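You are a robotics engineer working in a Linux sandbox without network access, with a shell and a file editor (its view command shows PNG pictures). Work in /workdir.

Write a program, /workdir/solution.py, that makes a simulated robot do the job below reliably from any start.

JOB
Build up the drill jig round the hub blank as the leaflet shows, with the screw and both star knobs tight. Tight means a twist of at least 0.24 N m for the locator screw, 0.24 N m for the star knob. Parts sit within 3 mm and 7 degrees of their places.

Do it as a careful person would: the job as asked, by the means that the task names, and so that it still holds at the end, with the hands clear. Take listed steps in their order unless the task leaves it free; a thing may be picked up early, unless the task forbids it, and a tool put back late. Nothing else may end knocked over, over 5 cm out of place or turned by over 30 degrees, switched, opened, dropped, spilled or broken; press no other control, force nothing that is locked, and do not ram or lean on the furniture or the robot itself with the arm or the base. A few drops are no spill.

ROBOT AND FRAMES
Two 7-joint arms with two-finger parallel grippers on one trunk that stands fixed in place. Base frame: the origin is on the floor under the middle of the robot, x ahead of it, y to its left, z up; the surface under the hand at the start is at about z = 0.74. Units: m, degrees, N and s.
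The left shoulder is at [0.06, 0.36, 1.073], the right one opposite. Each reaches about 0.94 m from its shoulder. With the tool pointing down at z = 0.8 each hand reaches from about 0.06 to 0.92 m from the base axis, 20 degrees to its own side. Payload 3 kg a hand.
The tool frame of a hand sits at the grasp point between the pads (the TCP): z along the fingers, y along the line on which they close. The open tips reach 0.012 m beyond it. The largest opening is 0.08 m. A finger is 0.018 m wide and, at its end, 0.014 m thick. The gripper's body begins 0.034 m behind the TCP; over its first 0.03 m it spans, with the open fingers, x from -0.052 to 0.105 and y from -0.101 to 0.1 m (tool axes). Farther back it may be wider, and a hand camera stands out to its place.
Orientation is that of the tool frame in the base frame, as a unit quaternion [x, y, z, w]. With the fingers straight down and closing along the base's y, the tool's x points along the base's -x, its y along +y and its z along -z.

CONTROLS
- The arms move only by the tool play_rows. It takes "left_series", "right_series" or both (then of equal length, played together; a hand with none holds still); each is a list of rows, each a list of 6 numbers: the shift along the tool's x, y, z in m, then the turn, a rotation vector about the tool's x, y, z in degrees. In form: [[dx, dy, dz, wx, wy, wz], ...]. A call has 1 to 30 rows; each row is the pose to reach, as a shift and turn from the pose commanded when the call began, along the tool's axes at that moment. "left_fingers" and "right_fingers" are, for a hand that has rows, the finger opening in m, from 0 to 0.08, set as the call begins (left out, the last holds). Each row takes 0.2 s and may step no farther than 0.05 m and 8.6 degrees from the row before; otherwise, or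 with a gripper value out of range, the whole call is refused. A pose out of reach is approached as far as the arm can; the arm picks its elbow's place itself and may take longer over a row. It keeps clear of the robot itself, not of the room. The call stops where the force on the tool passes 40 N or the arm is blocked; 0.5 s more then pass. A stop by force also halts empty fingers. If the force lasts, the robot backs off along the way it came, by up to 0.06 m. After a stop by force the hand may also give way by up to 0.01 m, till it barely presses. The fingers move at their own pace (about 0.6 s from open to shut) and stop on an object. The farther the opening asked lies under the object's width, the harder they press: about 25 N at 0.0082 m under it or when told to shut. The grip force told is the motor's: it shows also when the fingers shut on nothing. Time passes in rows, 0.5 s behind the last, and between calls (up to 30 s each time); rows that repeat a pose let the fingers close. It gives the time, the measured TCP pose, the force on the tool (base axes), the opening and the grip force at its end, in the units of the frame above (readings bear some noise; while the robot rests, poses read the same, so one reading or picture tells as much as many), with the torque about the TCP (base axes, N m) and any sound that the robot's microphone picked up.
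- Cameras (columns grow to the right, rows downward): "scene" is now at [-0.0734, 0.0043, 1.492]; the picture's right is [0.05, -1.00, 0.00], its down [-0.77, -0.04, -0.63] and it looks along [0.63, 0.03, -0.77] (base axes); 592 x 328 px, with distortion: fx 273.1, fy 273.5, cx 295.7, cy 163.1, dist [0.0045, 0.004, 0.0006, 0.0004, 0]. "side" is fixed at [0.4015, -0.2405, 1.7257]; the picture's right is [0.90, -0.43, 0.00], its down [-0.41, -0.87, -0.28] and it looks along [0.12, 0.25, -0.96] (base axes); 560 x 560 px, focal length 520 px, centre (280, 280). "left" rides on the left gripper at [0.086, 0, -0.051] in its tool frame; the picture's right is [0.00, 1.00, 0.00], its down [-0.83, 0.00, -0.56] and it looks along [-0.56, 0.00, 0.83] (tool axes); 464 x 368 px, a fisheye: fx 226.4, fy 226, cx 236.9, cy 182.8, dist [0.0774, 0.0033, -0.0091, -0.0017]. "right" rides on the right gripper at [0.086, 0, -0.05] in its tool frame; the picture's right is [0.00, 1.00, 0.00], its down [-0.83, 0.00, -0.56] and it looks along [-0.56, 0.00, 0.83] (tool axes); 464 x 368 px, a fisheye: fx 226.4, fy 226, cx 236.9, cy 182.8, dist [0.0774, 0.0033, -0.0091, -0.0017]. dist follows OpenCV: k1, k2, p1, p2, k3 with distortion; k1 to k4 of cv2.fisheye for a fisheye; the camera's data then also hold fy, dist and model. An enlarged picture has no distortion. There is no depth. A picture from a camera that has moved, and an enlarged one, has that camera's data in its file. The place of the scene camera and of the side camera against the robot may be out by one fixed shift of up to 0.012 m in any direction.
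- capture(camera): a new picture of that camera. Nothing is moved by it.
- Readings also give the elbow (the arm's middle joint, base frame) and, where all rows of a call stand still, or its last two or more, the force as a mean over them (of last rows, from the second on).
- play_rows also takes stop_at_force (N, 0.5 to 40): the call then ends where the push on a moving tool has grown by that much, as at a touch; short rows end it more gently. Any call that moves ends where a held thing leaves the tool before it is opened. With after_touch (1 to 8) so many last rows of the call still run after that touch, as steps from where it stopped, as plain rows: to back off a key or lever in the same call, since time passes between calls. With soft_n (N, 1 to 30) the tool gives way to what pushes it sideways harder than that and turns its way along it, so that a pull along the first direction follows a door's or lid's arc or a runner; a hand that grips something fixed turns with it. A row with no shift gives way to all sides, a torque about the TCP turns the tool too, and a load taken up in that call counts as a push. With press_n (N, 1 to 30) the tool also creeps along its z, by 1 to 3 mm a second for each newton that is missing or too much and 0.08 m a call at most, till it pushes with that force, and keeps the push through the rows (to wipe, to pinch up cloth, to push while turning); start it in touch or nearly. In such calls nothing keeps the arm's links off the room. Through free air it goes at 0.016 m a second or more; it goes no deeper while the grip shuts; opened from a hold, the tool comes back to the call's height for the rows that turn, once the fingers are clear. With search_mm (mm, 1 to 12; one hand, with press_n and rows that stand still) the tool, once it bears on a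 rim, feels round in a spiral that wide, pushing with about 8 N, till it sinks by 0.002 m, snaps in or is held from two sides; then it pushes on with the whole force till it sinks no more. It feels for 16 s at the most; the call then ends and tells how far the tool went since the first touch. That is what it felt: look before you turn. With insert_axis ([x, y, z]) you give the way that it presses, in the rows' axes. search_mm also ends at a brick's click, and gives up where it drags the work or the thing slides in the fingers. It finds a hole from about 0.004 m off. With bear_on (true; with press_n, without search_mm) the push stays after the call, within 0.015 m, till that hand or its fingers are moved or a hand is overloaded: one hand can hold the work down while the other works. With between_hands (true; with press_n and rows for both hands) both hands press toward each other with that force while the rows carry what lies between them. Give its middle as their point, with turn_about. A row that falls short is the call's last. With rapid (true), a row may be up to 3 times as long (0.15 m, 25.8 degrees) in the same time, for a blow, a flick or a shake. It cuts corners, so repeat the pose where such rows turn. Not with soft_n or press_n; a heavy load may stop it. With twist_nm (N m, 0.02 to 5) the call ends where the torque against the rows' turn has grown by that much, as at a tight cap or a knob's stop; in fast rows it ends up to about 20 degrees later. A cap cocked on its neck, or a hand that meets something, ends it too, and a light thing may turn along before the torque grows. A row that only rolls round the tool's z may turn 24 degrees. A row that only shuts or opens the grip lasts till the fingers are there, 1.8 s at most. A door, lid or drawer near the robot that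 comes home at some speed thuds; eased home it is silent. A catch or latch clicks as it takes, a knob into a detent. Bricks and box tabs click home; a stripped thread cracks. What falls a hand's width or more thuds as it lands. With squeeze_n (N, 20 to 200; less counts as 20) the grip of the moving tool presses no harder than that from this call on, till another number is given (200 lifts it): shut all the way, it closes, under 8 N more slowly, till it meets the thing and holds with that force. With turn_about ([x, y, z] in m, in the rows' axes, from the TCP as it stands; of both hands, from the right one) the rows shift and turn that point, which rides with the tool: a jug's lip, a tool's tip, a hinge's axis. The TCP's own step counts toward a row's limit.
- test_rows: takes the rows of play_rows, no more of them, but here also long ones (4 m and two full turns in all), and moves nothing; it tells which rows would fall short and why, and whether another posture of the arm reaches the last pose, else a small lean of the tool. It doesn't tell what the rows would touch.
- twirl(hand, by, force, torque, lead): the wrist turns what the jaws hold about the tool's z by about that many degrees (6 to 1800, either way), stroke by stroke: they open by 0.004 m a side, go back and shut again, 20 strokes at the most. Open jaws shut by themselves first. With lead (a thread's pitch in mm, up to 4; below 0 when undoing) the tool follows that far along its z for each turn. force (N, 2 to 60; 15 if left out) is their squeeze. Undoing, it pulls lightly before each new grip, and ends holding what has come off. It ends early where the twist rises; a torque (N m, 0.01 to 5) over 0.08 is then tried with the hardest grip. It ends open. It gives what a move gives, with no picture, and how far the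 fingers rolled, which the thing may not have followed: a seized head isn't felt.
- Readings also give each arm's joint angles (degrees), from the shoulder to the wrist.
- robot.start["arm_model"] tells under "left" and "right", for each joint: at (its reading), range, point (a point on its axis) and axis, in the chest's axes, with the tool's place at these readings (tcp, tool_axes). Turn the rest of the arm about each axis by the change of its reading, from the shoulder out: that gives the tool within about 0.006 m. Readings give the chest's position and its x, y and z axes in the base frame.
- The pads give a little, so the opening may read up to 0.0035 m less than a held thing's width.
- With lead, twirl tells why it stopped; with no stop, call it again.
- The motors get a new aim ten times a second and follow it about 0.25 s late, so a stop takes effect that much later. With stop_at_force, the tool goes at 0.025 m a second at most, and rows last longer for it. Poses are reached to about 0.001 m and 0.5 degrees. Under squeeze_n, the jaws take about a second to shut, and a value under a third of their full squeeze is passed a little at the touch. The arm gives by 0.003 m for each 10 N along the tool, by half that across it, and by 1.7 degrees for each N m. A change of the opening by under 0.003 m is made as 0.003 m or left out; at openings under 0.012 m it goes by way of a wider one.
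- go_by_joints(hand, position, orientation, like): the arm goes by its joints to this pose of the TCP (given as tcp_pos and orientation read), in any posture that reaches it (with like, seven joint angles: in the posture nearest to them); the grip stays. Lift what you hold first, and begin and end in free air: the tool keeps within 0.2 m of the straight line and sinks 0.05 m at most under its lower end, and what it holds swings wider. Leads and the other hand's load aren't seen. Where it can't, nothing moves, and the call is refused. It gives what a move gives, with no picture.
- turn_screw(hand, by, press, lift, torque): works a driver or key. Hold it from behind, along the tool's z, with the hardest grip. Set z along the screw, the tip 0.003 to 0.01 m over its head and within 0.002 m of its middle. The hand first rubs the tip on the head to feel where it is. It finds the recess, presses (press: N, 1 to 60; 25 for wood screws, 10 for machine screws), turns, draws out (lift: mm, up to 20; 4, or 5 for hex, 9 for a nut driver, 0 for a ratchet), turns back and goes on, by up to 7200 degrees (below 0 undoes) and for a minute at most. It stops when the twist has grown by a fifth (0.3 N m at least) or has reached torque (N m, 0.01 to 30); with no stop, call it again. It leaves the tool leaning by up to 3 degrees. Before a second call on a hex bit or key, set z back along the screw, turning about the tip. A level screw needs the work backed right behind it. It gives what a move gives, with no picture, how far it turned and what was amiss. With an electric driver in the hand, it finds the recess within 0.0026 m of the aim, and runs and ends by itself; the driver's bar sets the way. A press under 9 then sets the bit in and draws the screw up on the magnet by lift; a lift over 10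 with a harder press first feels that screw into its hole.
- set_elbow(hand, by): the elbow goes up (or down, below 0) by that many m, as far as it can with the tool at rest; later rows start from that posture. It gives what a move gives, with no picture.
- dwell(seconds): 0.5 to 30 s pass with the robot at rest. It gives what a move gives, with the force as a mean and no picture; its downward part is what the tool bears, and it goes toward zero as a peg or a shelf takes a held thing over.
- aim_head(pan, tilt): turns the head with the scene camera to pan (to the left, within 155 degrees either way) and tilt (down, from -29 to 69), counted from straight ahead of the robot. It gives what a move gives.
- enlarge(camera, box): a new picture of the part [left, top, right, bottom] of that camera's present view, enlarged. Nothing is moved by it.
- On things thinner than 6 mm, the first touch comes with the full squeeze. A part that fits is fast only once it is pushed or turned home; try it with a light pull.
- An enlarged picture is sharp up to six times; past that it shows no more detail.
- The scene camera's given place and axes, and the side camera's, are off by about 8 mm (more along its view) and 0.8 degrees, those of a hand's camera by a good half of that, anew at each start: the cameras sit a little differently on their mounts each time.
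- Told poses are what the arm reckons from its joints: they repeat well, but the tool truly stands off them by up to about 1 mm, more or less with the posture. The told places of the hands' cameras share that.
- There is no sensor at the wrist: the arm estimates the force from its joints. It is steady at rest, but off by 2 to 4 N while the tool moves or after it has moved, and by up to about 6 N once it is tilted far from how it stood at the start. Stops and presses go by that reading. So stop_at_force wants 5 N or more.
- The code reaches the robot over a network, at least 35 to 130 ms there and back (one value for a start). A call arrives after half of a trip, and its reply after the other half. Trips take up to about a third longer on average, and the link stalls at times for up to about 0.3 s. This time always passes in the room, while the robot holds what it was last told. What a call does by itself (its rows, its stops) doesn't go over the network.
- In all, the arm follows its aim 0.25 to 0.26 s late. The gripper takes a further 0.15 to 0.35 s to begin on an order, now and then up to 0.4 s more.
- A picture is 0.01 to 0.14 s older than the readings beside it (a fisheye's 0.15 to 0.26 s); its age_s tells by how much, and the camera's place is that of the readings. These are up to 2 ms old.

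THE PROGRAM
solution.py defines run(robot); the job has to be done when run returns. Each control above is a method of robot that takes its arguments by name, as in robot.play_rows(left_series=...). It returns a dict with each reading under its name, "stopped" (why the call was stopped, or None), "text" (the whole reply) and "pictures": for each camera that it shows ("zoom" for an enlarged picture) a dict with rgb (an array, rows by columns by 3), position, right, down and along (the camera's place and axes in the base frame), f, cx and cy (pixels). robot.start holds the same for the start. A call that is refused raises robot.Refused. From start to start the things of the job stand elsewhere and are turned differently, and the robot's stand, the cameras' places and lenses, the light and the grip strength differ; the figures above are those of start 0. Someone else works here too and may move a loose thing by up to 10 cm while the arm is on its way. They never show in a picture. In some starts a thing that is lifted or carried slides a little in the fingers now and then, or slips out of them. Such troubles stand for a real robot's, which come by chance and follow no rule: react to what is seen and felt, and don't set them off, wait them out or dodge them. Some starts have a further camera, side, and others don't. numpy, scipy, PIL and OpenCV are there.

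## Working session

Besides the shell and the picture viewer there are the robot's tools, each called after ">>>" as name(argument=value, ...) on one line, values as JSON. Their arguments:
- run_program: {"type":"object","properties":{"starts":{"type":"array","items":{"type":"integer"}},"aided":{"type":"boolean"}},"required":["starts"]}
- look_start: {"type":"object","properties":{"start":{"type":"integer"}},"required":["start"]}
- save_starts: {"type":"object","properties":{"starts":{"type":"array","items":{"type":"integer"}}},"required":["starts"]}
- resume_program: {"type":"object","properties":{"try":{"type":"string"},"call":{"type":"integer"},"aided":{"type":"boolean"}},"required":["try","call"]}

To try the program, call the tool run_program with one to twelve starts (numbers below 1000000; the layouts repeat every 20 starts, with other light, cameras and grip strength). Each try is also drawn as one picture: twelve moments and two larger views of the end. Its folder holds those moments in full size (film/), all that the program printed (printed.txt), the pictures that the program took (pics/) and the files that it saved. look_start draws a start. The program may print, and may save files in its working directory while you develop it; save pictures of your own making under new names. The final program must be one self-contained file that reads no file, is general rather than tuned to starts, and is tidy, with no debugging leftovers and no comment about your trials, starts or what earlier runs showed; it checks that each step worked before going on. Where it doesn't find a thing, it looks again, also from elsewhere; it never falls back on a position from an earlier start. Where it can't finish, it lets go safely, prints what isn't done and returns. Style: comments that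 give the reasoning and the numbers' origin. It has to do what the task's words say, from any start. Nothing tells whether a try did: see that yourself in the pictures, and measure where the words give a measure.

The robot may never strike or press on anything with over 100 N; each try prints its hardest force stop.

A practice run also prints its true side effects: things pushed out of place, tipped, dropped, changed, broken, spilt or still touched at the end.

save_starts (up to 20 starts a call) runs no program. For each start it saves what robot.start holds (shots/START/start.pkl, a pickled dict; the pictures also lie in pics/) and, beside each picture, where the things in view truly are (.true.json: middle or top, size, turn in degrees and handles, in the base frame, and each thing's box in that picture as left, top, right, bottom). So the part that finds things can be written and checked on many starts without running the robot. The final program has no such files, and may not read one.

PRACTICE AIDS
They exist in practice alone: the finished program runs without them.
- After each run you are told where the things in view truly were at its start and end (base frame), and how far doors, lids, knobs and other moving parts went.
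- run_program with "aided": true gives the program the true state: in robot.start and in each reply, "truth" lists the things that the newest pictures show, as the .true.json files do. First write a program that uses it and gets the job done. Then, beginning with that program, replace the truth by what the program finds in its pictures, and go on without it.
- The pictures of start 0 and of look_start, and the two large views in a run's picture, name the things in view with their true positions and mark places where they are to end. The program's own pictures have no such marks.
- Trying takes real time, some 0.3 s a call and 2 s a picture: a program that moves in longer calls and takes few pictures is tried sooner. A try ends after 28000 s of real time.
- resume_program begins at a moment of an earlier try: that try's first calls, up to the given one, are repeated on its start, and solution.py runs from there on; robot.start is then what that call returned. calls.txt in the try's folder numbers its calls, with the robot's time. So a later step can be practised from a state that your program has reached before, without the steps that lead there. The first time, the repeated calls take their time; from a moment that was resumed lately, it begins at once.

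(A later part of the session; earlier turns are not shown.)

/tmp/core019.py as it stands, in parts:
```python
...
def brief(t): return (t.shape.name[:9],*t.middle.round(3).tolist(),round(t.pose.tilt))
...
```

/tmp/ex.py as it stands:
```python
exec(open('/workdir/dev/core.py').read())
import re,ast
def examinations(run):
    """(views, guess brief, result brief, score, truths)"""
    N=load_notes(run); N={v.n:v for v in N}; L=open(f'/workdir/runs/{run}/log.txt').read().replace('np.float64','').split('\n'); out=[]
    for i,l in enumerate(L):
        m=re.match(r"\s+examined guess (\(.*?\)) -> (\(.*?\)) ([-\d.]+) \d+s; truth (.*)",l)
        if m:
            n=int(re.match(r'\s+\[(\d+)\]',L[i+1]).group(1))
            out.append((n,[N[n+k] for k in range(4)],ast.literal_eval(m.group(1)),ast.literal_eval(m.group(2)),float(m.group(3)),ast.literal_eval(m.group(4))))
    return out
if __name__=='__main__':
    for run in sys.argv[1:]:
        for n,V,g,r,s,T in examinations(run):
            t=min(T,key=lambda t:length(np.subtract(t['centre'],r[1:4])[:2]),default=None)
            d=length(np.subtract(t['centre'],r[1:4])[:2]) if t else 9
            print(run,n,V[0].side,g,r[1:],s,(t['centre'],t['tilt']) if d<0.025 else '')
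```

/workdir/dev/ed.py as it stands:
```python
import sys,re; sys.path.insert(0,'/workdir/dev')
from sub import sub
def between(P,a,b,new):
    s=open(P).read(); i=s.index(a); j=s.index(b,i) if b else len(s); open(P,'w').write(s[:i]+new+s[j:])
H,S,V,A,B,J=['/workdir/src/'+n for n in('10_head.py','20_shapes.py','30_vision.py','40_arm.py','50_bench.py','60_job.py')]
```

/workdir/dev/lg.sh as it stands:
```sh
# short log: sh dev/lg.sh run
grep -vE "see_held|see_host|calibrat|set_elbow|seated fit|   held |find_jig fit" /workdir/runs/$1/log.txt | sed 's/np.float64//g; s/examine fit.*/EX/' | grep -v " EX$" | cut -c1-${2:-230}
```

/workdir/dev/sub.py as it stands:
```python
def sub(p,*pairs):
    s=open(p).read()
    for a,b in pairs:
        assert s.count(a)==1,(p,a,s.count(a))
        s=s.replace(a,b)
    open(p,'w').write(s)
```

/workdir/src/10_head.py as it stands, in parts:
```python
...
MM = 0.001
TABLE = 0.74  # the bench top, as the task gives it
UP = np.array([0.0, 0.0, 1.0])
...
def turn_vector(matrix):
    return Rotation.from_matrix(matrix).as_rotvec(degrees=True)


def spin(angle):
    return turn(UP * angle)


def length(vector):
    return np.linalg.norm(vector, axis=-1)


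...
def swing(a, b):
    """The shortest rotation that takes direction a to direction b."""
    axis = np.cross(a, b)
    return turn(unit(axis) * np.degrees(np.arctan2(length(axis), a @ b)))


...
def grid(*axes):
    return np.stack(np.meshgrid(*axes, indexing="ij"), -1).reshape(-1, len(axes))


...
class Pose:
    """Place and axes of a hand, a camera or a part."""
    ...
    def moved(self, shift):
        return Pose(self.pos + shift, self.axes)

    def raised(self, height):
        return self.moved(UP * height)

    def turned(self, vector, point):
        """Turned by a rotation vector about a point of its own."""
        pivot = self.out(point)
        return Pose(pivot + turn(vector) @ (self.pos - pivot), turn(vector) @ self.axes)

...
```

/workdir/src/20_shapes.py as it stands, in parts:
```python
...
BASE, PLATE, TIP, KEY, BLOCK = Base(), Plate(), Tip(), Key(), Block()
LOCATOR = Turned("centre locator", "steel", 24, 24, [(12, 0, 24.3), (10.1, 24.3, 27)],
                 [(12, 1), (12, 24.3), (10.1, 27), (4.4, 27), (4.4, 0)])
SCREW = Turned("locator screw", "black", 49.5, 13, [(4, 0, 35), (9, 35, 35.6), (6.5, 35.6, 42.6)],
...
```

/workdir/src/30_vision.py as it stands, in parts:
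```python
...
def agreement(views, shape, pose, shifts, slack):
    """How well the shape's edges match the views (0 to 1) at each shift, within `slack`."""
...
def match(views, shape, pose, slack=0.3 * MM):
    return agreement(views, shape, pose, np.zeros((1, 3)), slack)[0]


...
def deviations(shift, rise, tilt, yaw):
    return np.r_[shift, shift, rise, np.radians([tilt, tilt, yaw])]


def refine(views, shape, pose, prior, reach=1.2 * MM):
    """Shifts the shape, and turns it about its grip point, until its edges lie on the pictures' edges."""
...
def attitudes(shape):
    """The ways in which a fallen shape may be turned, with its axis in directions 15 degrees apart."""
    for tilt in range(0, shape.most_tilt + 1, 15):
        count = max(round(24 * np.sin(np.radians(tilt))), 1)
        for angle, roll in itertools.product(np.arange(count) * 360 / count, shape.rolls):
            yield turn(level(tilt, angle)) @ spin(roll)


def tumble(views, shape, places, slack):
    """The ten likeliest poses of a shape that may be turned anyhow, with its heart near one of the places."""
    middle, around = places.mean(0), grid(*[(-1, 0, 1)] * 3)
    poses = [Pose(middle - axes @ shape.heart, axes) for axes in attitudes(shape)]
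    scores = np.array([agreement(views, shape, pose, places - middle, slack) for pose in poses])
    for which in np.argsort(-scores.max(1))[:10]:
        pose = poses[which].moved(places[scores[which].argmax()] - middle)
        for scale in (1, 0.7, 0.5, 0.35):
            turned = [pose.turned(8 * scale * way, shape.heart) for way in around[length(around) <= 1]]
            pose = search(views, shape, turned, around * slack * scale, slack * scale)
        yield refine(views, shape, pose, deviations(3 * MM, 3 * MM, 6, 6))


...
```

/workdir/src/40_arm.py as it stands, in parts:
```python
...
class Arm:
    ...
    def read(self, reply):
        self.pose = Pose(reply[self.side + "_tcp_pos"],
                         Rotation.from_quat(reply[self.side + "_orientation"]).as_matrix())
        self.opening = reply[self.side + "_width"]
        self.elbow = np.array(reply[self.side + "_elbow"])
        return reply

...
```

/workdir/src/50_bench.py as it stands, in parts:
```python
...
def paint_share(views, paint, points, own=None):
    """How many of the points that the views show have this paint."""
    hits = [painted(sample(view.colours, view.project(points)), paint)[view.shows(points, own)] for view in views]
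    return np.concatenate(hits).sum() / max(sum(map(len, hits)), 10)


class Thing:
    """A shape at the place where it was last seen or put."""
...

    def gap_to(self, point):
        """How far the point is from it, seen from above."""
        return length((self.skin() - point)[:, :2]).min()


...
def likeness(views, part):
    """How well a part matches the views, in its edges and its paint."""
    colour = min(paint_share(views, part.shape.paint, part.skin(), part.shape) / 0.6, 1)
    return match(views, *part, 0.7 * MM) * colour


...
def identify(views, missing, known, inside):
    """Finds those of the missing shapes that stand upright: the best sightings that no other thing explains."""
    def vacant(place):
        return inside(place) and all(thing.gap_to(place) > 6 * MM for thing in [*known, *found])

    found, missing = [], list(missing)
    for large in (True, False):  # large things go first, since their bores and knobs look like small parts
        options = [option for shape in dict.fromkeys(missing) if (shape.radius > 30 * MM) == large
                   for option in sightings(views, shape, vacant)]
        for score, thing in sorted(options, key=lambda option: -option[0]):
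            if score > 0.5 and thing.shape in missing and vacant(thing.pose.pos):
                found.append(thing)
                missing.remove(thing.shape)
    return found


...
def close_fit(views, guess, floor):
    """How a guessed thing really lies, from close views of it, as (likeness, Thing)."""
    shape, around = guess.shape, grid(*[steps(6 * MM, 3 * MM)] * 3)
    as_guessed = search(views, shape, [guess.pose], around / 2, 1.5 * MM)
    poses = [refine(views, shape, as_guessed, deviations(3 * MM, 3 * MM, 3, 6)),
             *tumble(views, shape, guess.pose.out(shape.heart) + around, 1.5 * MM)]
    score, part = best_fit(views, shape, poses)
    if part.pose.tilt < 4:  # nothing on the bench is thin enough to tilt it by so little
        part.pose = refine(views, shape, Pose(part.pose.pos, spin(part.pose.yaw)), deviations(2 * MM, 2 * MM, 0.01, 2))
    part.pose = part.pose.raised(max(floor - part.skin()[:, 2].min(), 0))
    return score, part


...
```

View /tmp/m.png

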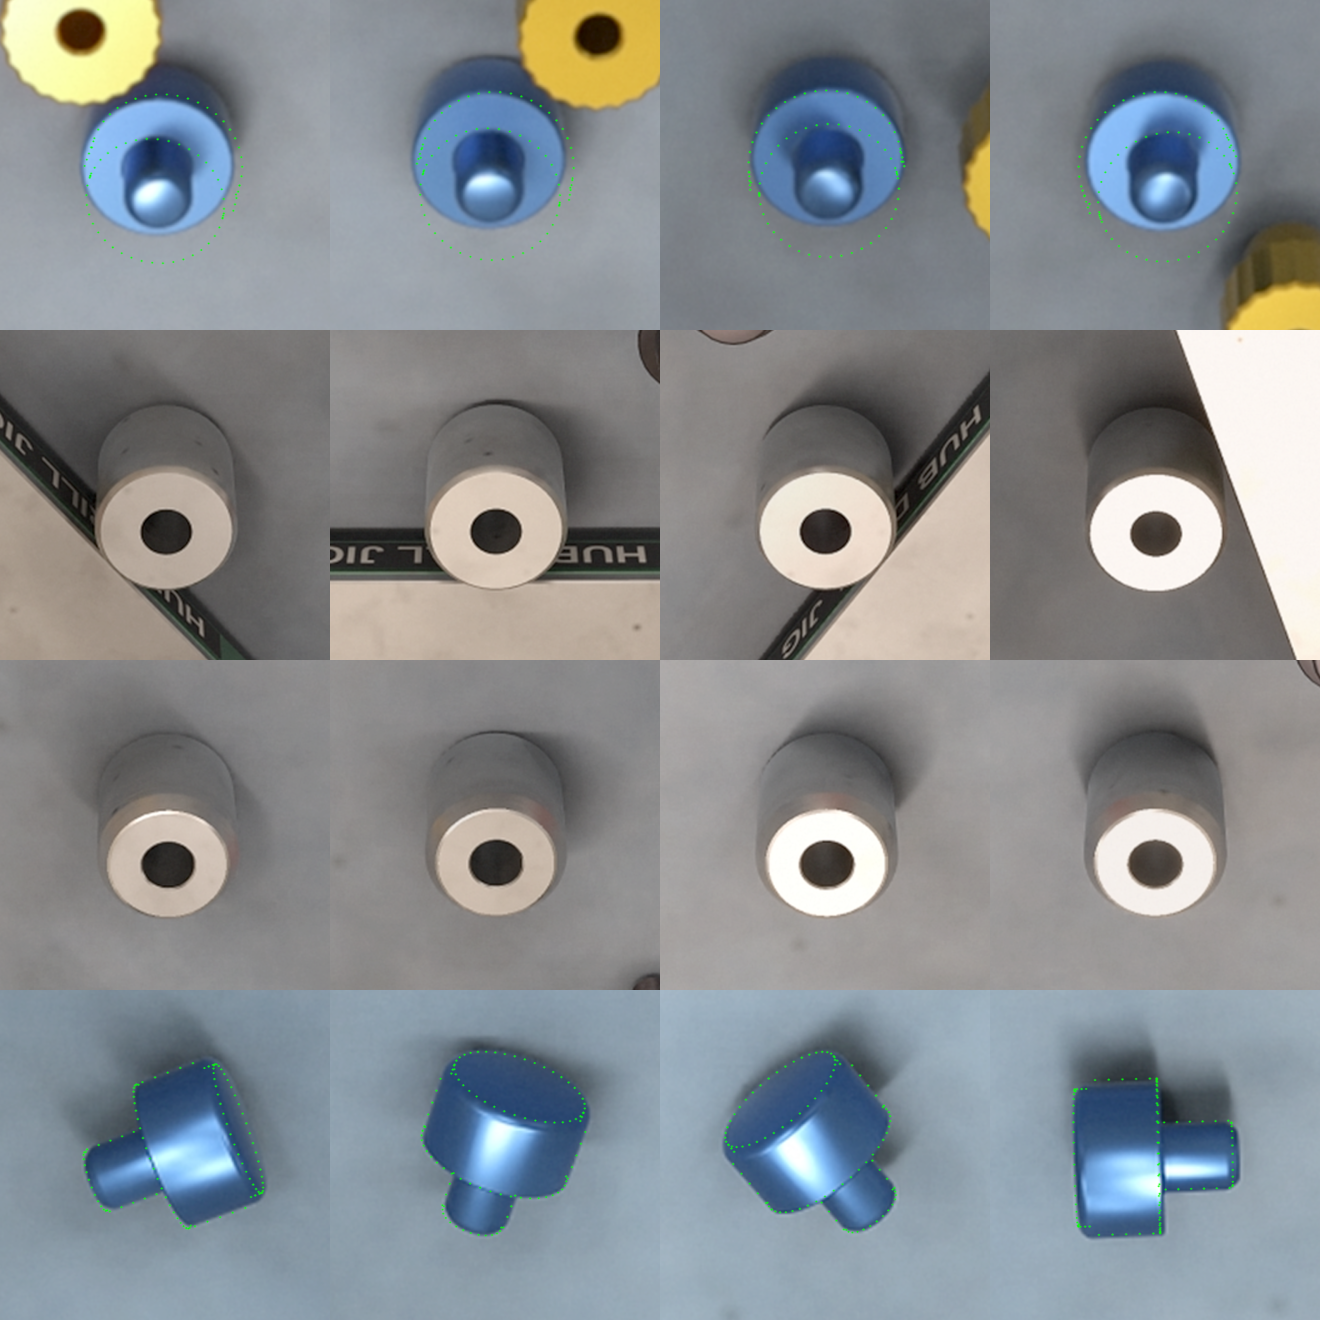

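```bash
cd /workdir && sh dev/lg.sh 021_start611 175 | grep -v "examined guess" | cut -c1-175 | head -190
```

```text
{'hex key': [None], 'centre locator': [None], 'locator screw': [None], 'rest button': [None, 0.4, None, None], 'hub blank': [0.45, None], 'spacer sleeve': [None, None], 'bush 
== find_jig call 0 t 0 [  7.  -0.   2. 120.   0.  60.   9.] [ 18. -10.   6. 138.   1.  51.  23.]
== find_parts call 29 t 53.0 [ 16.  29.  18.  96. -10.  57.   8.] [-14. -42. -11. 159.  -8.  62. -19.]
   surveyed 14 lost None real 111
   identified 13 of 16 [('bush plat', 0.411, 0.159, 0.758, 0), ('hub blank', 0.664, 0.194, 0.753, 0), ('rest butt', 0.411, 0.022, 0.751, 0), ('star knob', 0.413, -0.037, 0.753
== make_room call 54 t 80.7 [-10. -42. -16. 159. -12.  63. -16.] [  1. -29.   6. 161.   4.  48.   4.]
   take left ('star knob', 0.537, -0.081, 0.75, 0) hand [ -0.   0.   0. -41.] tool [ 0.  0. 23.] holdtilt 180 width 31.0 handicap 0.0
   [14] close_in fit 0.52 [([0.5379, -0.0816, 0.7391], (18.0))]
   [15] close_in fit 0.43 [([0.5382, -0.0816, 0.7392], (18.1))]
   [16] close_in fit 0.59 [([0.5366, -0.0806, 0.7408], (18.0))]
   seized [-0.1997  0.     22.5947] 179.7 0.0307
   set down star knob
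   set down at ('star knob', 0.485, 0.24, 0.751, 0)
== fit centre locator call 70 t 137.7 [ -6.  16.  18. 148. -14.  17. -34.] [-14. -42. -12. 159.  -9.  62. -18.]
Setback: no centre locator has been seen.
   surveyed 20 lost ('centre lo', 0.635, 0.01, 0.753, 0) real 286
   identified 0 of 1 []
   identified 0 of 2 []
   take right ('centre lo', 0.486, 0.013, 0.753, 0) hand [ 0.  0.  0. 90.] tool [ 0.  0. 24.] holdtilt 180 width 24.0 handicap 0.0
   [48] close_in fit 0.66 [([0.4858, 0.0135, 0.7397], (-0.3))]
   [49] close_in fit 0.54 [([0.4852, 0.0142, 0.7397], (-0.3))]
   [50] close_in fit 0.50 [([0.4861, 0.0121, 0.7406], (-0.3))]
   seized [-0.598   0.     24.2292] 179.8 0.0234
   >> play_rows 369.2 stopped in row 6 (right hand): the held thing left the tool; the commanded pose is now the measured one | right joints allow a turn about the tool's z of
Setback: the right arm was stopped: stopped in row 6 (right hand): the held thing left the tool; the commanded pose is now the measured one.
   surveyed 51 lost ('centre lo', 0.551, 0.013, 0.787, 0) real 810
   identified 0 of 1 []
   identified 0 of 2 []
   take left ('centre lo', 0.67, 0.199, 0.756, 20) hand [  11.  -17.    0. -140.] tool [ 0.  0. 24.] holdtilt 180 width 24.0 handicap 0.0
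   [63] close_in fit 0.14 [([0.6741, 0.2014, 0.7422], (-6.5))]
Setback: the centre locator is not where it was.
   surveyed 64 lost ('centre lo', 0.67, 0.199, 0.756, 20) real 1127
   identified 1 of 1 [('centre lo', 0.565, 0.013, 0.755, 0)]
   identified 1 of 2 [('hex key', 0.476, -0.261, 0.797, 0)]
   take left ('centre lo', 0.566, 0.014, 0.755, 180) hand [  0.  -0.   0. -75.] tool [ 0. -0. -4.] holdtilt 0 width 23.9 handicap 1.4
   [92] close_in fit 0.77 [([0.5663, 0.0134, 0.7673], (-6.8))]
   [93] close_in fit 0.77 [([0.5664, 0.0139, 0.7668], (-6.8))]
Setback: the hand met something on its way to the centre locator.
   surveyed 94 lost ('centre lo', 0.567, 0.013, 0.752, 179) real 1532
   identified 0 of 1 []
   identified 0 of 1 []
   take left ('centre lo', 0.665, 0.195, 0.755, 95) hand [  -0.    0.    0. -194.] tool [ 5.8 -1.5 -6.5] holdtilt 85 width 24.0 handicap 2.9
   [118] close_in fit 0.19 [([0.6761, 0.1889, 0.7571], (92.0))]
Setback: the centre locator is not where it was.
   surveyed 119 lost ('centre lo', 0.665, 0.195, 0.755, 95) real 1923
   identified 1 of 1 [('centre lo', 0.565, 0.013, 0.755, 0)]
   identified 0 of 1 []
   take right ('centre lo', 0.566, 0.013, 0.754, 180) hand [-0. -0.  0. 89.] tool [-0.  0. -4.] holdtilt 0 width 24.0 handicap 1.4
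   [147] close_in fit 0.65 [([0.5663, 0.0141, 0.767], (9.6))]
   [148] close_in fit 0.72 [([0.5661, 0.0145, 0.7671], (9.6))]
   [149] close_in fit 0.64 [([0.5664, 0.0141, 0.7674], (9.6))]
   seized [0.2636 0.     4.9257] 0.1 0.023
   hand over centre locator
   take left ('centre lo', 0.45, 0.018, 0.983, 90) hand [-90.   0.  -0. -81.] tool [ 0.  0. 24.] holdtilt 180 width 24.0 handicap 0.0
   [150] close_in fit 0.63 [([0.4497, 0.005, 0.9828], (0.2))]
   [151] close_in fit 0.67 [([0.4499, 0.0051, 0.9828], (0.0))]
   [152] close_in fit 0.59 [([0.4498, 0.0051, 0.9826], (0.0))]
   seized [ 0.6358  0.     24.0138] 179.8 0.0234
   handed over [array([   8.,   10.,   11.,  145.,  107.,   81., -147.]), array([-118.,  -11.,  134.,  146.,  109.,   89., -153.])]
   down [ 0.5845 -0.2556  0.1267] [-1.  -1.6  5.2]
   seated True [ 0.3 -0.2 -0.2]
== fit locator screw call 563 t 1262.4 [ 51.  43. -22.  97.  22.  44. -41.] [-161.   53.  139.  157.  -33.   71.    3.]
   take right ('locator s', 0.528, 0.043, 0.762, 0) hand [ 0. -0.  0. 90.] tool [ 0.   0.  49.5] holdtilt 180 width 13.0 handicap 0.0
   [164] close_in fit 0.82 [([0.5275, 0.0437, 0.7409], (0.0))]
   [165] close_in fit 0.76 [([0.5279, 0.0434, 0.7409], (0.0))]
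   [166] close_in fit 0.72 [([0.528, 0.0443, 0.7404], (-0.0))]
   seized [ 0.6439  0.     49.2348] 179.8 0.0106
   down [0.0183 0.3139 0.1883] [-0.1 -1.5  1.3]
   >> twirl 1356.8 None | fingers rolled: 1070.0 / strokes: 7
   >> twirl 1401.2 the twist at the wrist rose to the torque asked for | fingers rolled: 364.0 / strokes: 5 / stopped: the twist at the wrist rose to the torque asked for
   turned to [-0.1817 -0.2861  0.0883]
   seated True [-0.   0.5  0.4]
== tighten locator screw call 589 t 1403.8 [-12. -42. -13. 159. -10.  62. -18.] [ 19.  41.  16.  95. -14.  46. -29.]
   take right ('hex key', 0.476, -0.261, 0.797, 0) hand [ -0.   0.   0. 102.] tool [  0.    0.  100.5] holdtilt 180 width 16.0 handicap 0.0
   [178] close_in fit 0.63 [([0.4764, -0.2589, 0.7405], (-78.7))]
   [179] close_in fit 0.49 [([0.4765, -0.2586, 0.7405], (-79.2))]
   [180] close_in fit 0.47 [([0.4755, -0.2573, 0.7393], (-78.8))]
   seized [  0.2125   0.     100.8641] 179.8 0.0154
   >> turn_screw 1445.5 the twist has grown | turned: 4.0 / stopped: the twist has grown
   >> play_rows 1446.7 stopped in row 4 (right hand): the torque grew by the amount asked; the commanded pose is now the measured one | right joints allow a turn about the too
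== return_key call 610 t 1449.2 [-12. -42. -13. 159. -10.  62. -18.] [ 20.  33.  13. 101.  -7.  42. -29.]
   down [-0.2424  0.7299 -2.224 ] [-1.4 -0.7  4.9]
== fit rest button call 623 t 1468.8 [-12. -42. -13. 159. -10.  62. -18.] [ -2.   0.  15. 152.   3.  27. -91.]
   take left ('rest butt', 0.411, 0.022, 0.751, 0) hand [  0.  -0.   0. -90.] tool [ 0.  0. 23.] holdtilt 180 width 18.0 handicap 0.0
   [201] close_in fit 0.81 [([0.4112, 0.0222, 0.7415], (-0.0))]
   [202] close_in fit 0.72 [([0.4111, 0.0232, 0.7415], (-0.0))]
   [203] close_in fit 0.72 [([0.4114, 0.0214, 0.7399], (-0.0))]
   seized [-0.2283  0.     23.1738] 179.8 0.0166
   down [ 0.6708  0.2567 -0.1539] [-0.8 -0.7  7.2]
   seated True [ 0.  -0.1  0.1]
== fit rest button call 646 t 1501.3 [ 39.  47. -10.  88.  10.  46.  24.] [-35. -41.   9. 159.   6.  62. -31.]
   take right ('rest butt', 0.423, -0.121, 0.748, 0) hand [ 0. -0.  0. 80.] tool [ 0.  0. 23.] holdtilt 180 width 18.0 handicap 0.0
   [215] close_in fit 0.63 [([0.4238, -0.1202, 0.7389], (-0.0))]
   [216] close_in fit 0.70 [([0.4238, -0.1193, 0.7389], (-0.0))]
   [217] close_in fit 0.71 [([0.4237, -0.1211, 0.7405], (-0.0))]
   seized [ 0.0601  0.     23.0415] 179.7 0.0166
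   INJECTED drop of rest button at [ 0.5475 -0.0165  0.7799] row 6 of 15
   truth [{'name': 'rest button', 'centre': [0.484, -0.077, 0.749], 'size': [0.018, 0.018, 0.019], 'yaw': 141.0, 'tilt': 180, 'foot_top_z': [0.74, 0.759]}, {'name': 'rest butt
Setback: injected drop of the rest button.
   surveyed 218 lost ('rest butt', 0.548, -0.016, 0.826, 0) real 2929
   identified 1 of 1 [('rest butt', 0.482, -0.077, 0.743, 0)]
   identified 0 of 1 []
   take left ('rest butt', 0.728, 0.074, 0.75, 0) hand [ -0.  -0.   0. -30.] tool [ 0.  0. 23.] holdtilt 180 width 18.0 handicap 0.0
   [222] close_in fit 0.75 [([0.7287, 0.0745, 0.7408], (-0.0))]
   [223] close_in fit 0.70 [([0.7282, 0.0752, 0.7408], (-0.0))]
   [224] close_in fit 0.74 [([0.729, 0.0747, 0.7397], (-0.0))]
   seized [-0.0503  0.     23.6277] 179.8 0.0166
   down [0.385  0.0395 0.4505] [-0.5 -3.1 -2.9]
   seated True [0.2 0.1 0.1]
== fit rest button call 718 t 1607.7 [ 17.  37.  13. 106. -13.  39. -32.] [-34. -41.   8. 159.   6.  62. -31.]
   take left ('rest butt', 0.484, -0.076, 0.749, 9) hand [  6.  -7.   0. -28.] tool [ 0.  0. 23.] holdtilt 180 width 18.0 handicap 0.0
   [236] close_in fit 0.42 [([0.4791, -0.0726, 0.7404], (0.8))]
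   [237] close_in fit 0.27 [([0.4771, -0.0709, 0.7394], (0.1))]
   [238] close_in fit 0.13 [([0.4749, -0.0686, 0.7388], (0.1))]
Setback: the fingers did not close on the rest button.
   surveyed 239 lost ('rest butt', 0.477, -0.072, 0.748, 9) real 3068
   identified 1 of 1 [('rest butt', 0.485, -0.076, 0.745, 0)]
   identified 0 of 1 []
   take right ('rest butt', 0.486, -0.076, 0.749, 6) hand [  5.  -2.   0. 158.] tool [ 0.  0. 23.] holdtilt 180 width 18.0 handicap 0.0
   [243] close_in fit 0.47 [([0.4916, -0.0775, 0.7407], (-12.0))]
   [244] close_in fit 0.45 [([0.4936, -0.078, 0.7395], (-11.9))]
   [245] close_in fit 0.26 [([0.4887, -0.0762, 0.7344], (-11.1))]
   seized [-0.2448  0.     23.0636] 179.7 0.0166
   search from [ 0.617  -0.021   0.7761]
   >> play_rows 1712.5 None | right joints allow a turn about the tool's z of: [190.0, -200.0] / the right tool went since the first touch: [0.0024, -0.001, -0.0001]
   search from [ 0.6198 -0.0217  0.7759]
   >> play_rows 1729.2 None | right joints allow a turn about the tool's z of: [190.0, -200.0] / the right tool went since the first touch: [0.0027, -0.0002, 0.0]
   down [ 5.6482 -0.6609  2.4374] [1.  0.6 6.7]
   seated False [-0.1 -0.1 -0.1]
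   seated False [-0.1 -0.1 -0.1]
Setback: the rest button is not seen in its seat.
   surveyed 260 lost ('rest butt', 0.617, -0.021, 0.76, 0) real 3294
   identified 0 of 1 []
   identified 0 of 1 []
   take left ('rest butt', 0.622, -0.021, 0.769, 177) hand [  0.   2.   0. -92.] tool [ -0.2  -0.1 -10. ] holdtilt 2 width 7.6 handicap 3.7
   [264] close_in fit 0.73 [([0.6224, -0.0216, 0.7775], (119.1))]
   [265] close_in fit 0.68 [([0.6221, -0.0212, 0.7782], (119.3))]
   [266] close_in fit 0.55 [([0.6225, -0.0219, 0.7777], (119.5))]
   seized [ 0.2059  0.     10.1525] 2.0 0.0061
   hand over rest button
   take right ('rest butt', 0.45, -0.02, 0.985, 89) hand [89.  1.  0. 80.] tool [ 0.  0. 23.] holdtilt 180 width 18.0 handicap 0.0
   [267] close_in fit 0.49 [([0.4503, -0.0104, 0.9846], (-179.2))]
   [268] close_in fit 0.62 [([0.4503, -0.0099, 0.9846], (-179.1))]
   [269] close_in fit 0.75 [([0.4501, -0.0097, 0.9852], (-179.5))]
   seized [ 0.0214  0.     22.6704] 179.3 0.0166
   handed over [array([ -23.,   10.,   41.,  146.,  103.,   76., -156.]), array([   8.,    9.,   11.,  145.,  106.,   80., -144.])]
   down [0.3407 0.4494 0.9083] [-0.2 -1.9  1.5]
   seated True [0.2 0.1 0.1]
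== fit hub blank call 858 t 1851.0 [-28. -40.   2. 159.   2.  61. -27.] [ 50.  40. -20. 102.  18.  41. -49.]
   take left ('hub blank', 0.664, 0.194, 0.753, 0) hand [  0.  -0.   0. -60.] tool [ 0.  0. 25.] holdtilt 180 width 40.0 handicap 0.0
   [281] close_in fit 0.76 [([0.6643, 0.1949, 0.7395], (0.1))]
   [282] close_in fit 0.84 [([0.664, 0.1954, 0.7395], (0.0))]
   [283] close_in fit 0.82 [([0.6644, 0.195, 0.7396], (0.0))]
   seized [-0.0769  0.     24.4551] 179.9 0.0397
   INJECTED drop of hub blank at [0.6428 0.0579 0.8629] row 5 of 12
   truth [{'name': 'hub blank', 'centre': [0.706, 0.101, 0.769], 'size': [0.092, 0.092, 0.028], 'yaw': -156.0, 'tilt': 20, 'foot_top_z': [0.738, 0.8]}]
Setback: injected drop of the hub blank.
   surveyed 284 lost ('hub blank', 0.642, 0.058, 0.912, 0) real 3497
   identified 0 of 1 []
   identified 0 of 1 []
   take left ('hub blank', 0.705, 0.101, 0.769, 20) hand [-18.   4.   0. -40.] tool [ 0.   0.  27.4] holdtilt 160 width 40.0 handicap 2.0
   [292] close_in fit 0.74 [([0.7004, 0.0997, 0.755], (-3.4))]
   [293] close_in fit 0.77 [([0.7006, 0.1, 0.755], (-2.9))]
   [294] close_in fit 0.73 [([0.7003, 0.1001, 0.7552], (-3.2))]
   seized [ 9.379   0.     25.5527] 160.0 0.0397
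   set down hub blank
   set down at ('hub blank', 0.665, 0.2, 0.754, 0)
   take left ('hub blank', 0.665, 0.2, 0.754, 0) hand [  0.   0.   0. -60.] tool [ 0.  0. 25.] holdtilt 180 width 40.0 handicap 0.0
   [298] close_in fit 0.75 [([0.6639, 0.1996, 0.7396], (-90.0))]
   [299] close_in fit 0.83 [([0.6637, 0.2, 0.7397], (-90.1))]
   [300] close_in fit 0.84 [([0.6639, 0.2003, 0.7397], (-90.1))]
   seized [-0.298   0.     24.8724] 179.8 0.0397
   down [0.3399 0.365  0.9575] [-0.9 -5.5 -2.5]
   seated True [0.4 0.2 0.7]
== fit spacer sleeve call 955 t 2009.4 [ 18.  40.  15.  98. -13.  44. -41.] [ -8. -42. -17. 158. -12.  63. -15.]
   take right ('spacer sl', 0.613, -0.281, 0.761, 0) hand [-0.  0.  0. 50.] tool [ 0.  0. 39.] holdtilt 180 width 22.0 handicap 0.0
   [312] close_in fit 0.57 [([0.6145, -0.2798, 0.7396], (-0.0))]
   [313] close_in fit 0.48 [([0.6147, -0.2793, 0.7396], (-0.0))]
   [314] close_in fit 0.56 [([0.6141, -0.2804, 0.7405], (-0.0))]
   seized [ 0.1613  0.     38.8612] 179.9 0.0211
   down [0.473  0.1054 1.0773] [ 0.4 -2.3  0.2]
   seated True [0.1 0.5 0.3]
== fit spacer sleeve call 977 t 2047.8 [-19. -41.  -7. 159.  -5.  62. -21.] [ 35.  47.   3.  82.  -3.  51. -41.]
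Setback: no spacer sleeve has been seen.
   surveyed 326 lost ('spacer sl', 0.634, 0.01, 0.761, 0) real 3765
   identified 0 of 1 []
   identified 0 of 0 []
   take left ('spacer sl', 0.669, 0.036, 0.753, 96) hand [ 0. -0.  0.  0.] tool [-2.8  1.1 13.7] holdtilt 84 width 21.9 handicap 1.0
   [354] close_in fit 0.14 [([0.6454, 0.0394, 0.7549], (103.8))]
Setback: the spacer sleeve is not where it was.
```

```bash
cd /workdir && cp -r src dev/src_021 && cat > /tmp/e.py <<'EOF'
exec(open('/workdir/dev/ed.py').read())
sub(S,("[(12, 1), (12, 24.3), (10.1, 27), (4.4, 27), (4.4, 0)])","[(11.2, 0), (12, 1), (12, 24.3), (10.1, 27), (4.4, 27), (4.4, 0)])"))
sub(V,('''def tumble(views, shape, places, slack):
    """The ten likeliest poses of a shape that may be turned anyhow, with its heart near one of the places."""
    middle, around = places.mean(0), grid(*[(-1, 0, 1)] * 3)
    poses = [Pose(middle - axes @ shape.heart, axes) for axes in attitudes(shape)]
    scores = np.array([agreement(views, shape, pose, places - middle, slack) for pose in poses])
''','''def afloat(shape, pose, rises=0):
    """Whether the shape stays out of the bench top, to within the 4 mm by which a fitted height may err."""
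    return pose.out(shape.skin)[:, 2].min() + rises > TABLE - 4 * MM


def tumble(views, shape, places, slack):
    """The ten likeliest poses of a shape that may be turned anyhow, with its heart near one of the places."""
    middle, around = places.mean(0), grid(*[(-1, 0, 1)] * 3)
    poses, shifts = [Pose(middle - axes @ shape.heart, axes) for axes in attitudes(shape)], places - middle
    scores = np.array([agreement(views, shape, pose, shifts, slack) * afloat(shape, pose, shifts[:, 2])
                       for pose in poses])
'''),("poses[which].moved(places[scores[which].argmax()] - middle)","poses[which].moved(shifts[scores[which].argmax()])"))
sub(B,('''    """How many of the points that the views show have this paint."""''','''    """The share of the points that have this paint; up to half of them may be hidden without loss."""'''),
 ("max(sum(map(len, hits)), 10)","max(sum(map(len, hits)), len(points) * len(views) / 2)"),
 ('''    def gap_to(self, point):
        """How far the point is from it''','''    def top(self):
        """The uppermost point of its skin in each 4 mm cell of the bench."""
        skin = self.skin()
        skin = skin[np.argsort(-skin[:, 2])]
        return skin[np.unique(np.round(skin[:, :2] / (4 * MM)), axis=0, return_index=True)[1]]

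    def gap_to(self, point):
        """How far the point is from it'''),
 ('''    """How well a part matches the views, in its edges and its paint."""
    colour = min(paint_share(views, part.shape.paint, part.skin(), part.shape) / 0.6, 1)
    return match(views, *part, 0.7 * MM) * colour
''','''    """How well a part matches the views, in its edges and in the paint of its top: shiny sides mirror the bench."""
    colour = min(paint_share(views, part.shape.paint, part.top(), part.shape) / 0.6, 1)
    return match(views, *part, 0.7 * MM) * colour * afloat(*part)
'''),
 ('''    if part.pose.tilt < 4:  # nothing on the bench is thin enough to tilt it by so little
        part.pose = refine(views, shape, Pose(part.pose.pos, spin(part.pose.yaw)), deviations(2 * MM, 2 * MM, 0.01, 2))
''','''    if part.pose.tilt < 15:  # a small tilt is more often the fit's error than a fact
        pose = part.pose.turned(turn_vector(swing(part.pose.axis, UP)), shape.heart)
        upright = Thing(shape, refine(views, shape, pose, deviations(2 * MM, 2 * MM, 0.01, 2)))
        part = upright if likeness(views, upright) > score - 0.08 else part
'''),
 ("if score > 0.5 and thing.shape in missing","if score > 0.3 and thing.shape in missing"))
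EOF
python3 /tmp/e.py && cat > dev/exall.py <<'EOF'
exec(open('/tmp/ex.py').read().split("if __name__")[0])
from multiprocessing import Pool
import time
cv2.setNumThreads(1)
def one(run):
    out=[]
    for n,V,g,r,s,T in examinations(run):
        if s<0.1: continue
        shape=V[0].things[0].shape
        t=min(T,key=lambda t:length(np.subtract(t['centre'],r[1:4])[:2]),default=None)
        real=t and length(np.subtract(t['centre'],r[1:4])[:2])<0.012 or shape is KEY
        if ONLY and not real: continue
        axes=np.eye(3) if g[4]<1 else V[0].things[0].pose.axes
        guess=Thing(shape,Pose(np.array(g[1:4])-axes@UP*shape.height/2,axes))
        if shape is KEY or shape is PLATE: guess=V[0].things[0]
        guess.pose=guess.pose.raised(max(0.738-guess.skin()[:,2].min(),0))
        t0=time.time(); score,part=close_fit(V,guess,0.7395)
        print(run,n,V[0].side,shape.name,'old',r[4],s,'new',brief(part)[1:],round(score,2),'TRUE' if real else '',(t['centre'],t['tilt']) if real and t else '',round(time.time()-t0),flush=True)
ONLY='only' in sys.argv
if __name__=='__main__':
    with Pool(2) as p: p.map(one,[a for a in sys.argv[1:] if a!='only'],1)
EOF
cp /tmp/ex.py dev/ex.py; sed -i 's#/tmp/ex.py#/workdir/dev/ex.py#' dev/exall.py
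OMP_NUM_THREADS=1 timeout 570 python3 dev/exall.py 021_start611 021_start602 021_start607 > /tmp/exall.txt; sort -s -k1,1 /tmp/exall.txt | sed 's/np.float64//g; s/021_start//'
```

```text
602 16 right centre locator old 29 0.12 new (0.685, -0.042, 0.765, 147) 0.16   7
602 20 left centre locator old 19 0.21 new (0.413, 0.074, 0.768, 0) 0.45   7
602 24 left centre locator old 155 0.73 new (0.754, 0.123, 0.756, 155) 0.43   6
602 30 right centre locator old 5 0.37 new (0.778, -0.114, 0.753, 0) 0.48 TRUE ([0.778, -0.115, 0.753], 0) 7
602 38 right centre locator old 0 0.33 new (0.778, -0.114, 0.753, 0) 0.45 TRUE ([0.778, -0.115, 0.753], 0) 7
602 42 left centre locator old 10 0.24 new (0.413, 0.074, 0.769, 0) 0.44   7
602 46 left centre locator old 20 0.17 new (0.415, 0.003, 0.769, 23) 0.22   7
602 50 right centre locator old 0 0.3 new (0.777, -0.115, 0.753, 0) 0.4 TRUE ([0.778, -0.115, 0.753], 0) 7
602 54 left centre locator old 89 0.21 new (0.747, 0.125, 0.757, 91) 0.32   6
602 86 right hex key old 10 0.55 new (0.47, -0.223, 0.797, 0) 0.55 TRUE  29
602 93 right hex key old 179 0.6 new (0.596, -0.01, 0.798, 179) 0.7 TRUE  27
602 165 right rest button old 30 0.39 new (0.596, -0.121, 0.75, 166) 0.34 TRUE ([0.596, -0.122, 0.748], 57) 5
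602 169 right rest button old 15 0.41 new (0.596, -0.122, 0.75, 17) 0.0 TRUE ([0.596, -0.122, 0.748], 57) 5
602 173 right rest button old 0 0.62 new (0.481, -0.161, 0.749, 0) 0.62 TRUE ([0.481, -0.162, 0.749], 0) 5
611 20 left centre locator old 150 0.17 new (0.636, 0.014, 0.765, 153) 0.2   7
611 24 left centre locator old 137 0.26 new (0.816, 0.064, 0.755, 117) 0.3   7
611 28 right centre locator old 32 0.13 new (0.614, -0.28, 0.768, 0) 0.37   6
611 32 right centre locator old 114 0.21 new (0.797, -0.033, 0.766, 64) 0.19   6
611 36 right centre locator old 105 0.22 new (0.801, -0.47, 0.756, 148) 0.16   7
611 40 left centre locator old 0 0.36 new (0.486, 0.013, 0.753, 0) 0.67 TRUE ([0.486, 0.013, 0.753], 0) 7
611 44 left centre locator old 12 0.34 new (0.665, 0.195, 0.758, 172) 0.23   6
611 55 left centre locator old 0 0.49 new (0.566, 0.013, 0.755, 180) 0.77 TRUE ([0.566, 0.013, 0.754], 180) 7
611 59 left centre locator old 20 0.77 new (0.667, 0.189, 0.756, 156) 0.22   6
611 64 left centre locator old 0 0.4 new (0.566, 0.014, 0.754, 179) 0.7 TRUE ([0.566, 0.013, 0.754], 180) 7
611 68 left centre locator old 180 0.4 new (0.566, 0.014, 0.755, 180) 0.72 TRUE ([0.566, 0.013, 0.754], 180) 7
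611 72 right centre locator old 113 0.27 new (0.643, -0.066, 0.76, 66) 0.27   7
611 76 right centre locator old 105 0.21 new (0.803, -0.463, 0.754, 105) 0.2   7
611 80 left centre locator old 111 0.27 new (0.814, 0.062, 0.766, 73) 0.32   6
611 84 left centre locator old 62 0.24 new (0.816, 0.049, 0.755, 70) 0.31   7
611 88 right centre locator old 95 0.3 new (0.457, -0.247, 0.782, 71) 0.32   7
611 94 left centre locator old 180 0.4 new (0.566, 0.013, 0.755, 180) 0.76 TRUE ([0.566, 0.013, 0.754], 180) 7
611 98 right centre locator old 106 0.2 new (0.792, -0.471, 0.765, 114) 0.16   7
611 102 left centre locator old 107 0.27 new (0.814, 0.063, 0.766, 73) 0.32   7
```

```bash
cd /workdir; free -m; ps aux --sort=-%cpu | head -5 | cut -c1-150; (OMP_NUM_THREADS=1 python3 dev/exall.py only 021_start611 021_start602 021_start607 > /tmp/exall.txt 2>&1 &) ; sleep 240; sort -s -k1,1 /tmp/exall.txt | sed 's/np.float64//g; s/021_start//'; free -m
```

```text
               total        used        free      shared  buff/cache   available
Mem:            3984         285        3790          13          64        3698
Swap:              0           0           0
USER       PID %CPU %MEM    VSZ   RSS TTY      STAT START   TIME COMMAND
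root        51  0.9  0.0      0     0 ?        S    10:12   6:32 [kswapd0]
root         1  0.3  0.3  66360 14172 ?        S<Ll 10:12   2:18 /process_api --firecracker-init --addr 0.0.0.0:2024 --max-ws-buffer-size 32768 --bloc
root      7744  0.0  0.0      0     0 ?        I    20:50   0:01 [kworker/0:2-mm_percpu_wq]
602 30 right centre locator old 5 0.37 new (0.778, -0.114, 0.753, 0) 0.48 TRUE ([0.778, -0.115, 0.753], 0) 8
602 38 right centre locator old 0 0.33 new (0.778, -0.114, 0.753, 0) 0.45 TRUE ([0.778, -0.115, 0.753], 0) 8
602 50 right centre locator old 0 0.3 new (0.777, -0.115, 0.753, 0) 0.4 TRUE ([0.778, -0.115, 0.753], 0) 8
602 86 right hex key old 10 0.55 new (0.47, -0.223, 0.797, 0) 0.55 TRUE  34
602 93 right hex key old 179 0.6 new (0.596, -0.01, 0.798, 179) 0.7 TRUE  32
602 165 right rest button old 30 0.39 new (0.596, -0.121, 0.75, 166) 0.34 TRUE ([0.596, -0.122, 0.748], 57) 5
602 169 right rest button old 15 0.41 new (0.596, -0.122, 0.75, 17) 0.0 TRUE ([0.596, -0.122, 0.748], 57) 5
602 173 right rest button old 0 0.62 new (0.481, -0.161, 0.749, 0) 0.62 TRUE ([0.481, -0.162, 0.749], 0) 4
602 179 right rest button old 16 0.4 new (0.57, -0.141, 0.748, 50) 0.36 TRUE ([0.566, -0.145, 0.748], 57) 4
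602 183 right rest button old 16 0.39 new (0.595, -0.121, 0.749, 175) 0.36 TRUE ([0.596, -0.122, 0.748], 57) 5
602 203 right rest button old 37 0.39 new (0.567, -0.144, 0.751, 165) 0.31 TRUE ([0.566, -0.145, 0.748], 57) 5
602 207 right rest button old 16 0.4 new (0.596, -0.121, 0.75, 171) 0.35 TRUE ([0.596, -0.122, 0.748], 57) 5
602 228 right rest button old 16 0.38 new (0.566, -0.145, 0.749, 15) 0.0 TRUE ([0.566, -0.145, 0.748], 57) 6
602 232 right rest button old 18 0.4 new (0.595, -0.12, 0.749, 178) 0.32 TRUE ([0.596, -0.122, 0.748], 57) 5
602 257 right rest button old 19 0.39 new (0.567, -0.143, 0.75, 17) 0.0 TRUE ([0.566, -0.145, 0.748], 57) 6
602 261 right rest button old 14 0.42 new (0.567, -0.144, 0.749, 0) 0.0 TRUE ([0.566, -0.145, 0.748], 57) 5
602 298 right rest button old 66 0.47 new (0.667, -0.012, 0.766, 66) 0.46 TRUE ([0.666, -0.013, 0.767], 72) 6
602 302 right rest button old 70 0.46 new (0.667, -0.012, 0.766, 70) 0.46 TRUE ([0.666, -0.013, 0.767], 72) 5
602 306 right rest button old 18 0.42 new (0.596, -0.12, 0.749, 177) 0.32 TRUE ([0.596, -0.122, 0.748], 57) 5
602 332 right rest button old 34 0.31 new (0.455, -0.385, 0.749, 31) 0.3 TRUE ([0.456, -0.385, 0.749], 90) 5
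602 336 right rest button old 23 0.39 new (0.595, -0.12, 0.749, 180) 0.33 TRUE ([0.596, -0.122, 0.748], 57) 5
602 340 right rest button old 37 0.32 new (0.454, -0.384, 0.749, 30) 0.29 TRUE ([0.456, -0.385, 0.749], 90) 5
602 362 right rest button old 19 0.4 new (0.596, -0.12, 0.75, 174) 0.32 TRUE ([0.596, -0.122, 0.748], 57) 5
602 366 right rest button old 34 0.31 new (0.454, -0.385, 0.749, 33) 0.3 TRUE ([0.456, -0.385, 0.749], 90) 5
607 24 left centre locator old 0 0.44 new (0.633, 0.064, 0.753, 0) 0.58 TRUE ([0.632, 0.065, 0.753], 0) 6
607 28 left centre locator old 0 0.48 new (0.633, 0.064, 0.753, 0) 0.62 TRUE ([0.632, 0.065, 0.753], 0) 7
607 51 left centre locator old 0 0.3 new (0.546, 0.012, 0.772, 0) 0.39 TRUE ([0.545, 0.012, 0.773], 0) 8
607 55 left centre locator old 0 0.66 new (0.546, 0.012, 0.772, 0) 0.71 TRUE ([0.545, 0.012, 0.773], 0) 8
607 80 left locator screw old 0 0.62 new (0.537, 0.037, 0.781, 0) 0.53 TRUE ([0.536, 0.037, 0.781], 0) 7
607 98 right hex key old 8 0.57 new (0.313, -0.197, 0.798, 0) 0.56 TRUE  33
607 105 right hex key old 91 0.67 new (0.423, -0.123, 0.759, 91) 0.67 TRUE  30
607 144 left rest button old 178 0.8 new (0.342, 0.032, 0.749, 178) 0.8 TRUE ([0.342, 0.033, 0.749], 180) 5
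607 179 left rest button old 22 0.38 new (0.391, 0.013, 0.75, 25) 0.0 TRUE ([0.394, 0.013, 0.749], 90) 5
607 208 left rest button old 26 0.37 new (0.395, 0.012, 0.749, 91) 0.57 TRUE ([0.394, 0.013, 0.749], 90) 4
607 233 left rest button old 91 0.55 new (0.395, 0.012, 0.749, 91) 0.55 TRUE ([0.394, 0.013, 0.749], 90) 4
607 237 left rest button old 89 0.52 new (0.395, 0.012, 0.748, 89) 0.52 TRUE ([0.394, 0.013, 0.749], 90) 4
607 313 right spacer sleeve old 0 0.73 new (0.517, -0.08, 0.781, 0) 0.72 TRUE ([0.517, -0.079, 0.781], 0) 6
611 40 left centre locator old 0 0.36 new (0.486, 0.013, 0.753, 0) 0.67 TRUE ([0.486, 0.013, 0.753], 0) 8
611 55 left centre locator old 0 0.49 new (0.566, 0.013, 0.755, 180) 0.77 TRUE ([0.566, 0.013, 0.754], 180) 8
611 64 left centre locator old 0 0.4 new (0.566, 0.014, 0.754, 179) 0.7 TRUE ([0.566, 0.013, 0.754], 180) 8
611 68 left centre locator old 180 0.4 new (0.566, 0.014, 0.755, 180) 0.72 TRUE ([0.566, 0.013, 0.754], 180) 8
611 94 left centre locator old 180 0.4 new (0.566, 0.013, 0.755, 180) 0.76 TRUE ([0.566, 0.013, 0.754], 180) 8
611 119 left centre locator old 0 0.37 new (0.566, 0.014, 0.754, 179) 0.63 TRUE ([0.566, 0.013, 0.754], 180) 8
611 123 left centre locator old 180 0.39 new (0.566, 0.013, 0.754, 180) 0.7 TRUE ([0.566, 0.013, 0.754], 180) 8
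611 127 left centre locator old 180 0.37 new (0.566, 0.013, 0.754, 179) 0.62 TRUE ([0.566, 0.013, 0.754], 180) 8
611 218 right rest button old 9 0.68 new (0.483, -0.077, 0.75, 177) 0.81 TRUE ([0.484, -0.077, 0.749], 180) 5
611 239 right rest button old 6 0.69 new (0.486, -0.077, 0.75, 177) 0.8 TRUE ([0.486, -0.077, 0.749], 180) 5
611 260 right rest button old 177 0.74 new (0.622, -0.021, 0.769, 177) 0.74 TRUE ([0.622, -0.021, 0.77], 180) 5
611 288 left hub blank old 20 0.67 new (0.705, 0.101, 0.769, 20) 0.67 TRUE ([0.706, 0.101, 0.769], 20) 8
611 338 right spacer sleeve old 23 0.28 new (0.745, -0.049, 0.764, 22) 0.32 TRUE ([0.74, -0.045, 0.761], 0) 6
611 423 right spacer sleeve old 12 0.36 new (0.749, -0.046, 0.763, 28) 0.34 TRUE ([0.74, -0.045, 0.761], 0) 6
               total        used        free      shared  buff/cache   available
Mem:            3984        2864        1182          13         123        1120
Swap:              0           0           0
```

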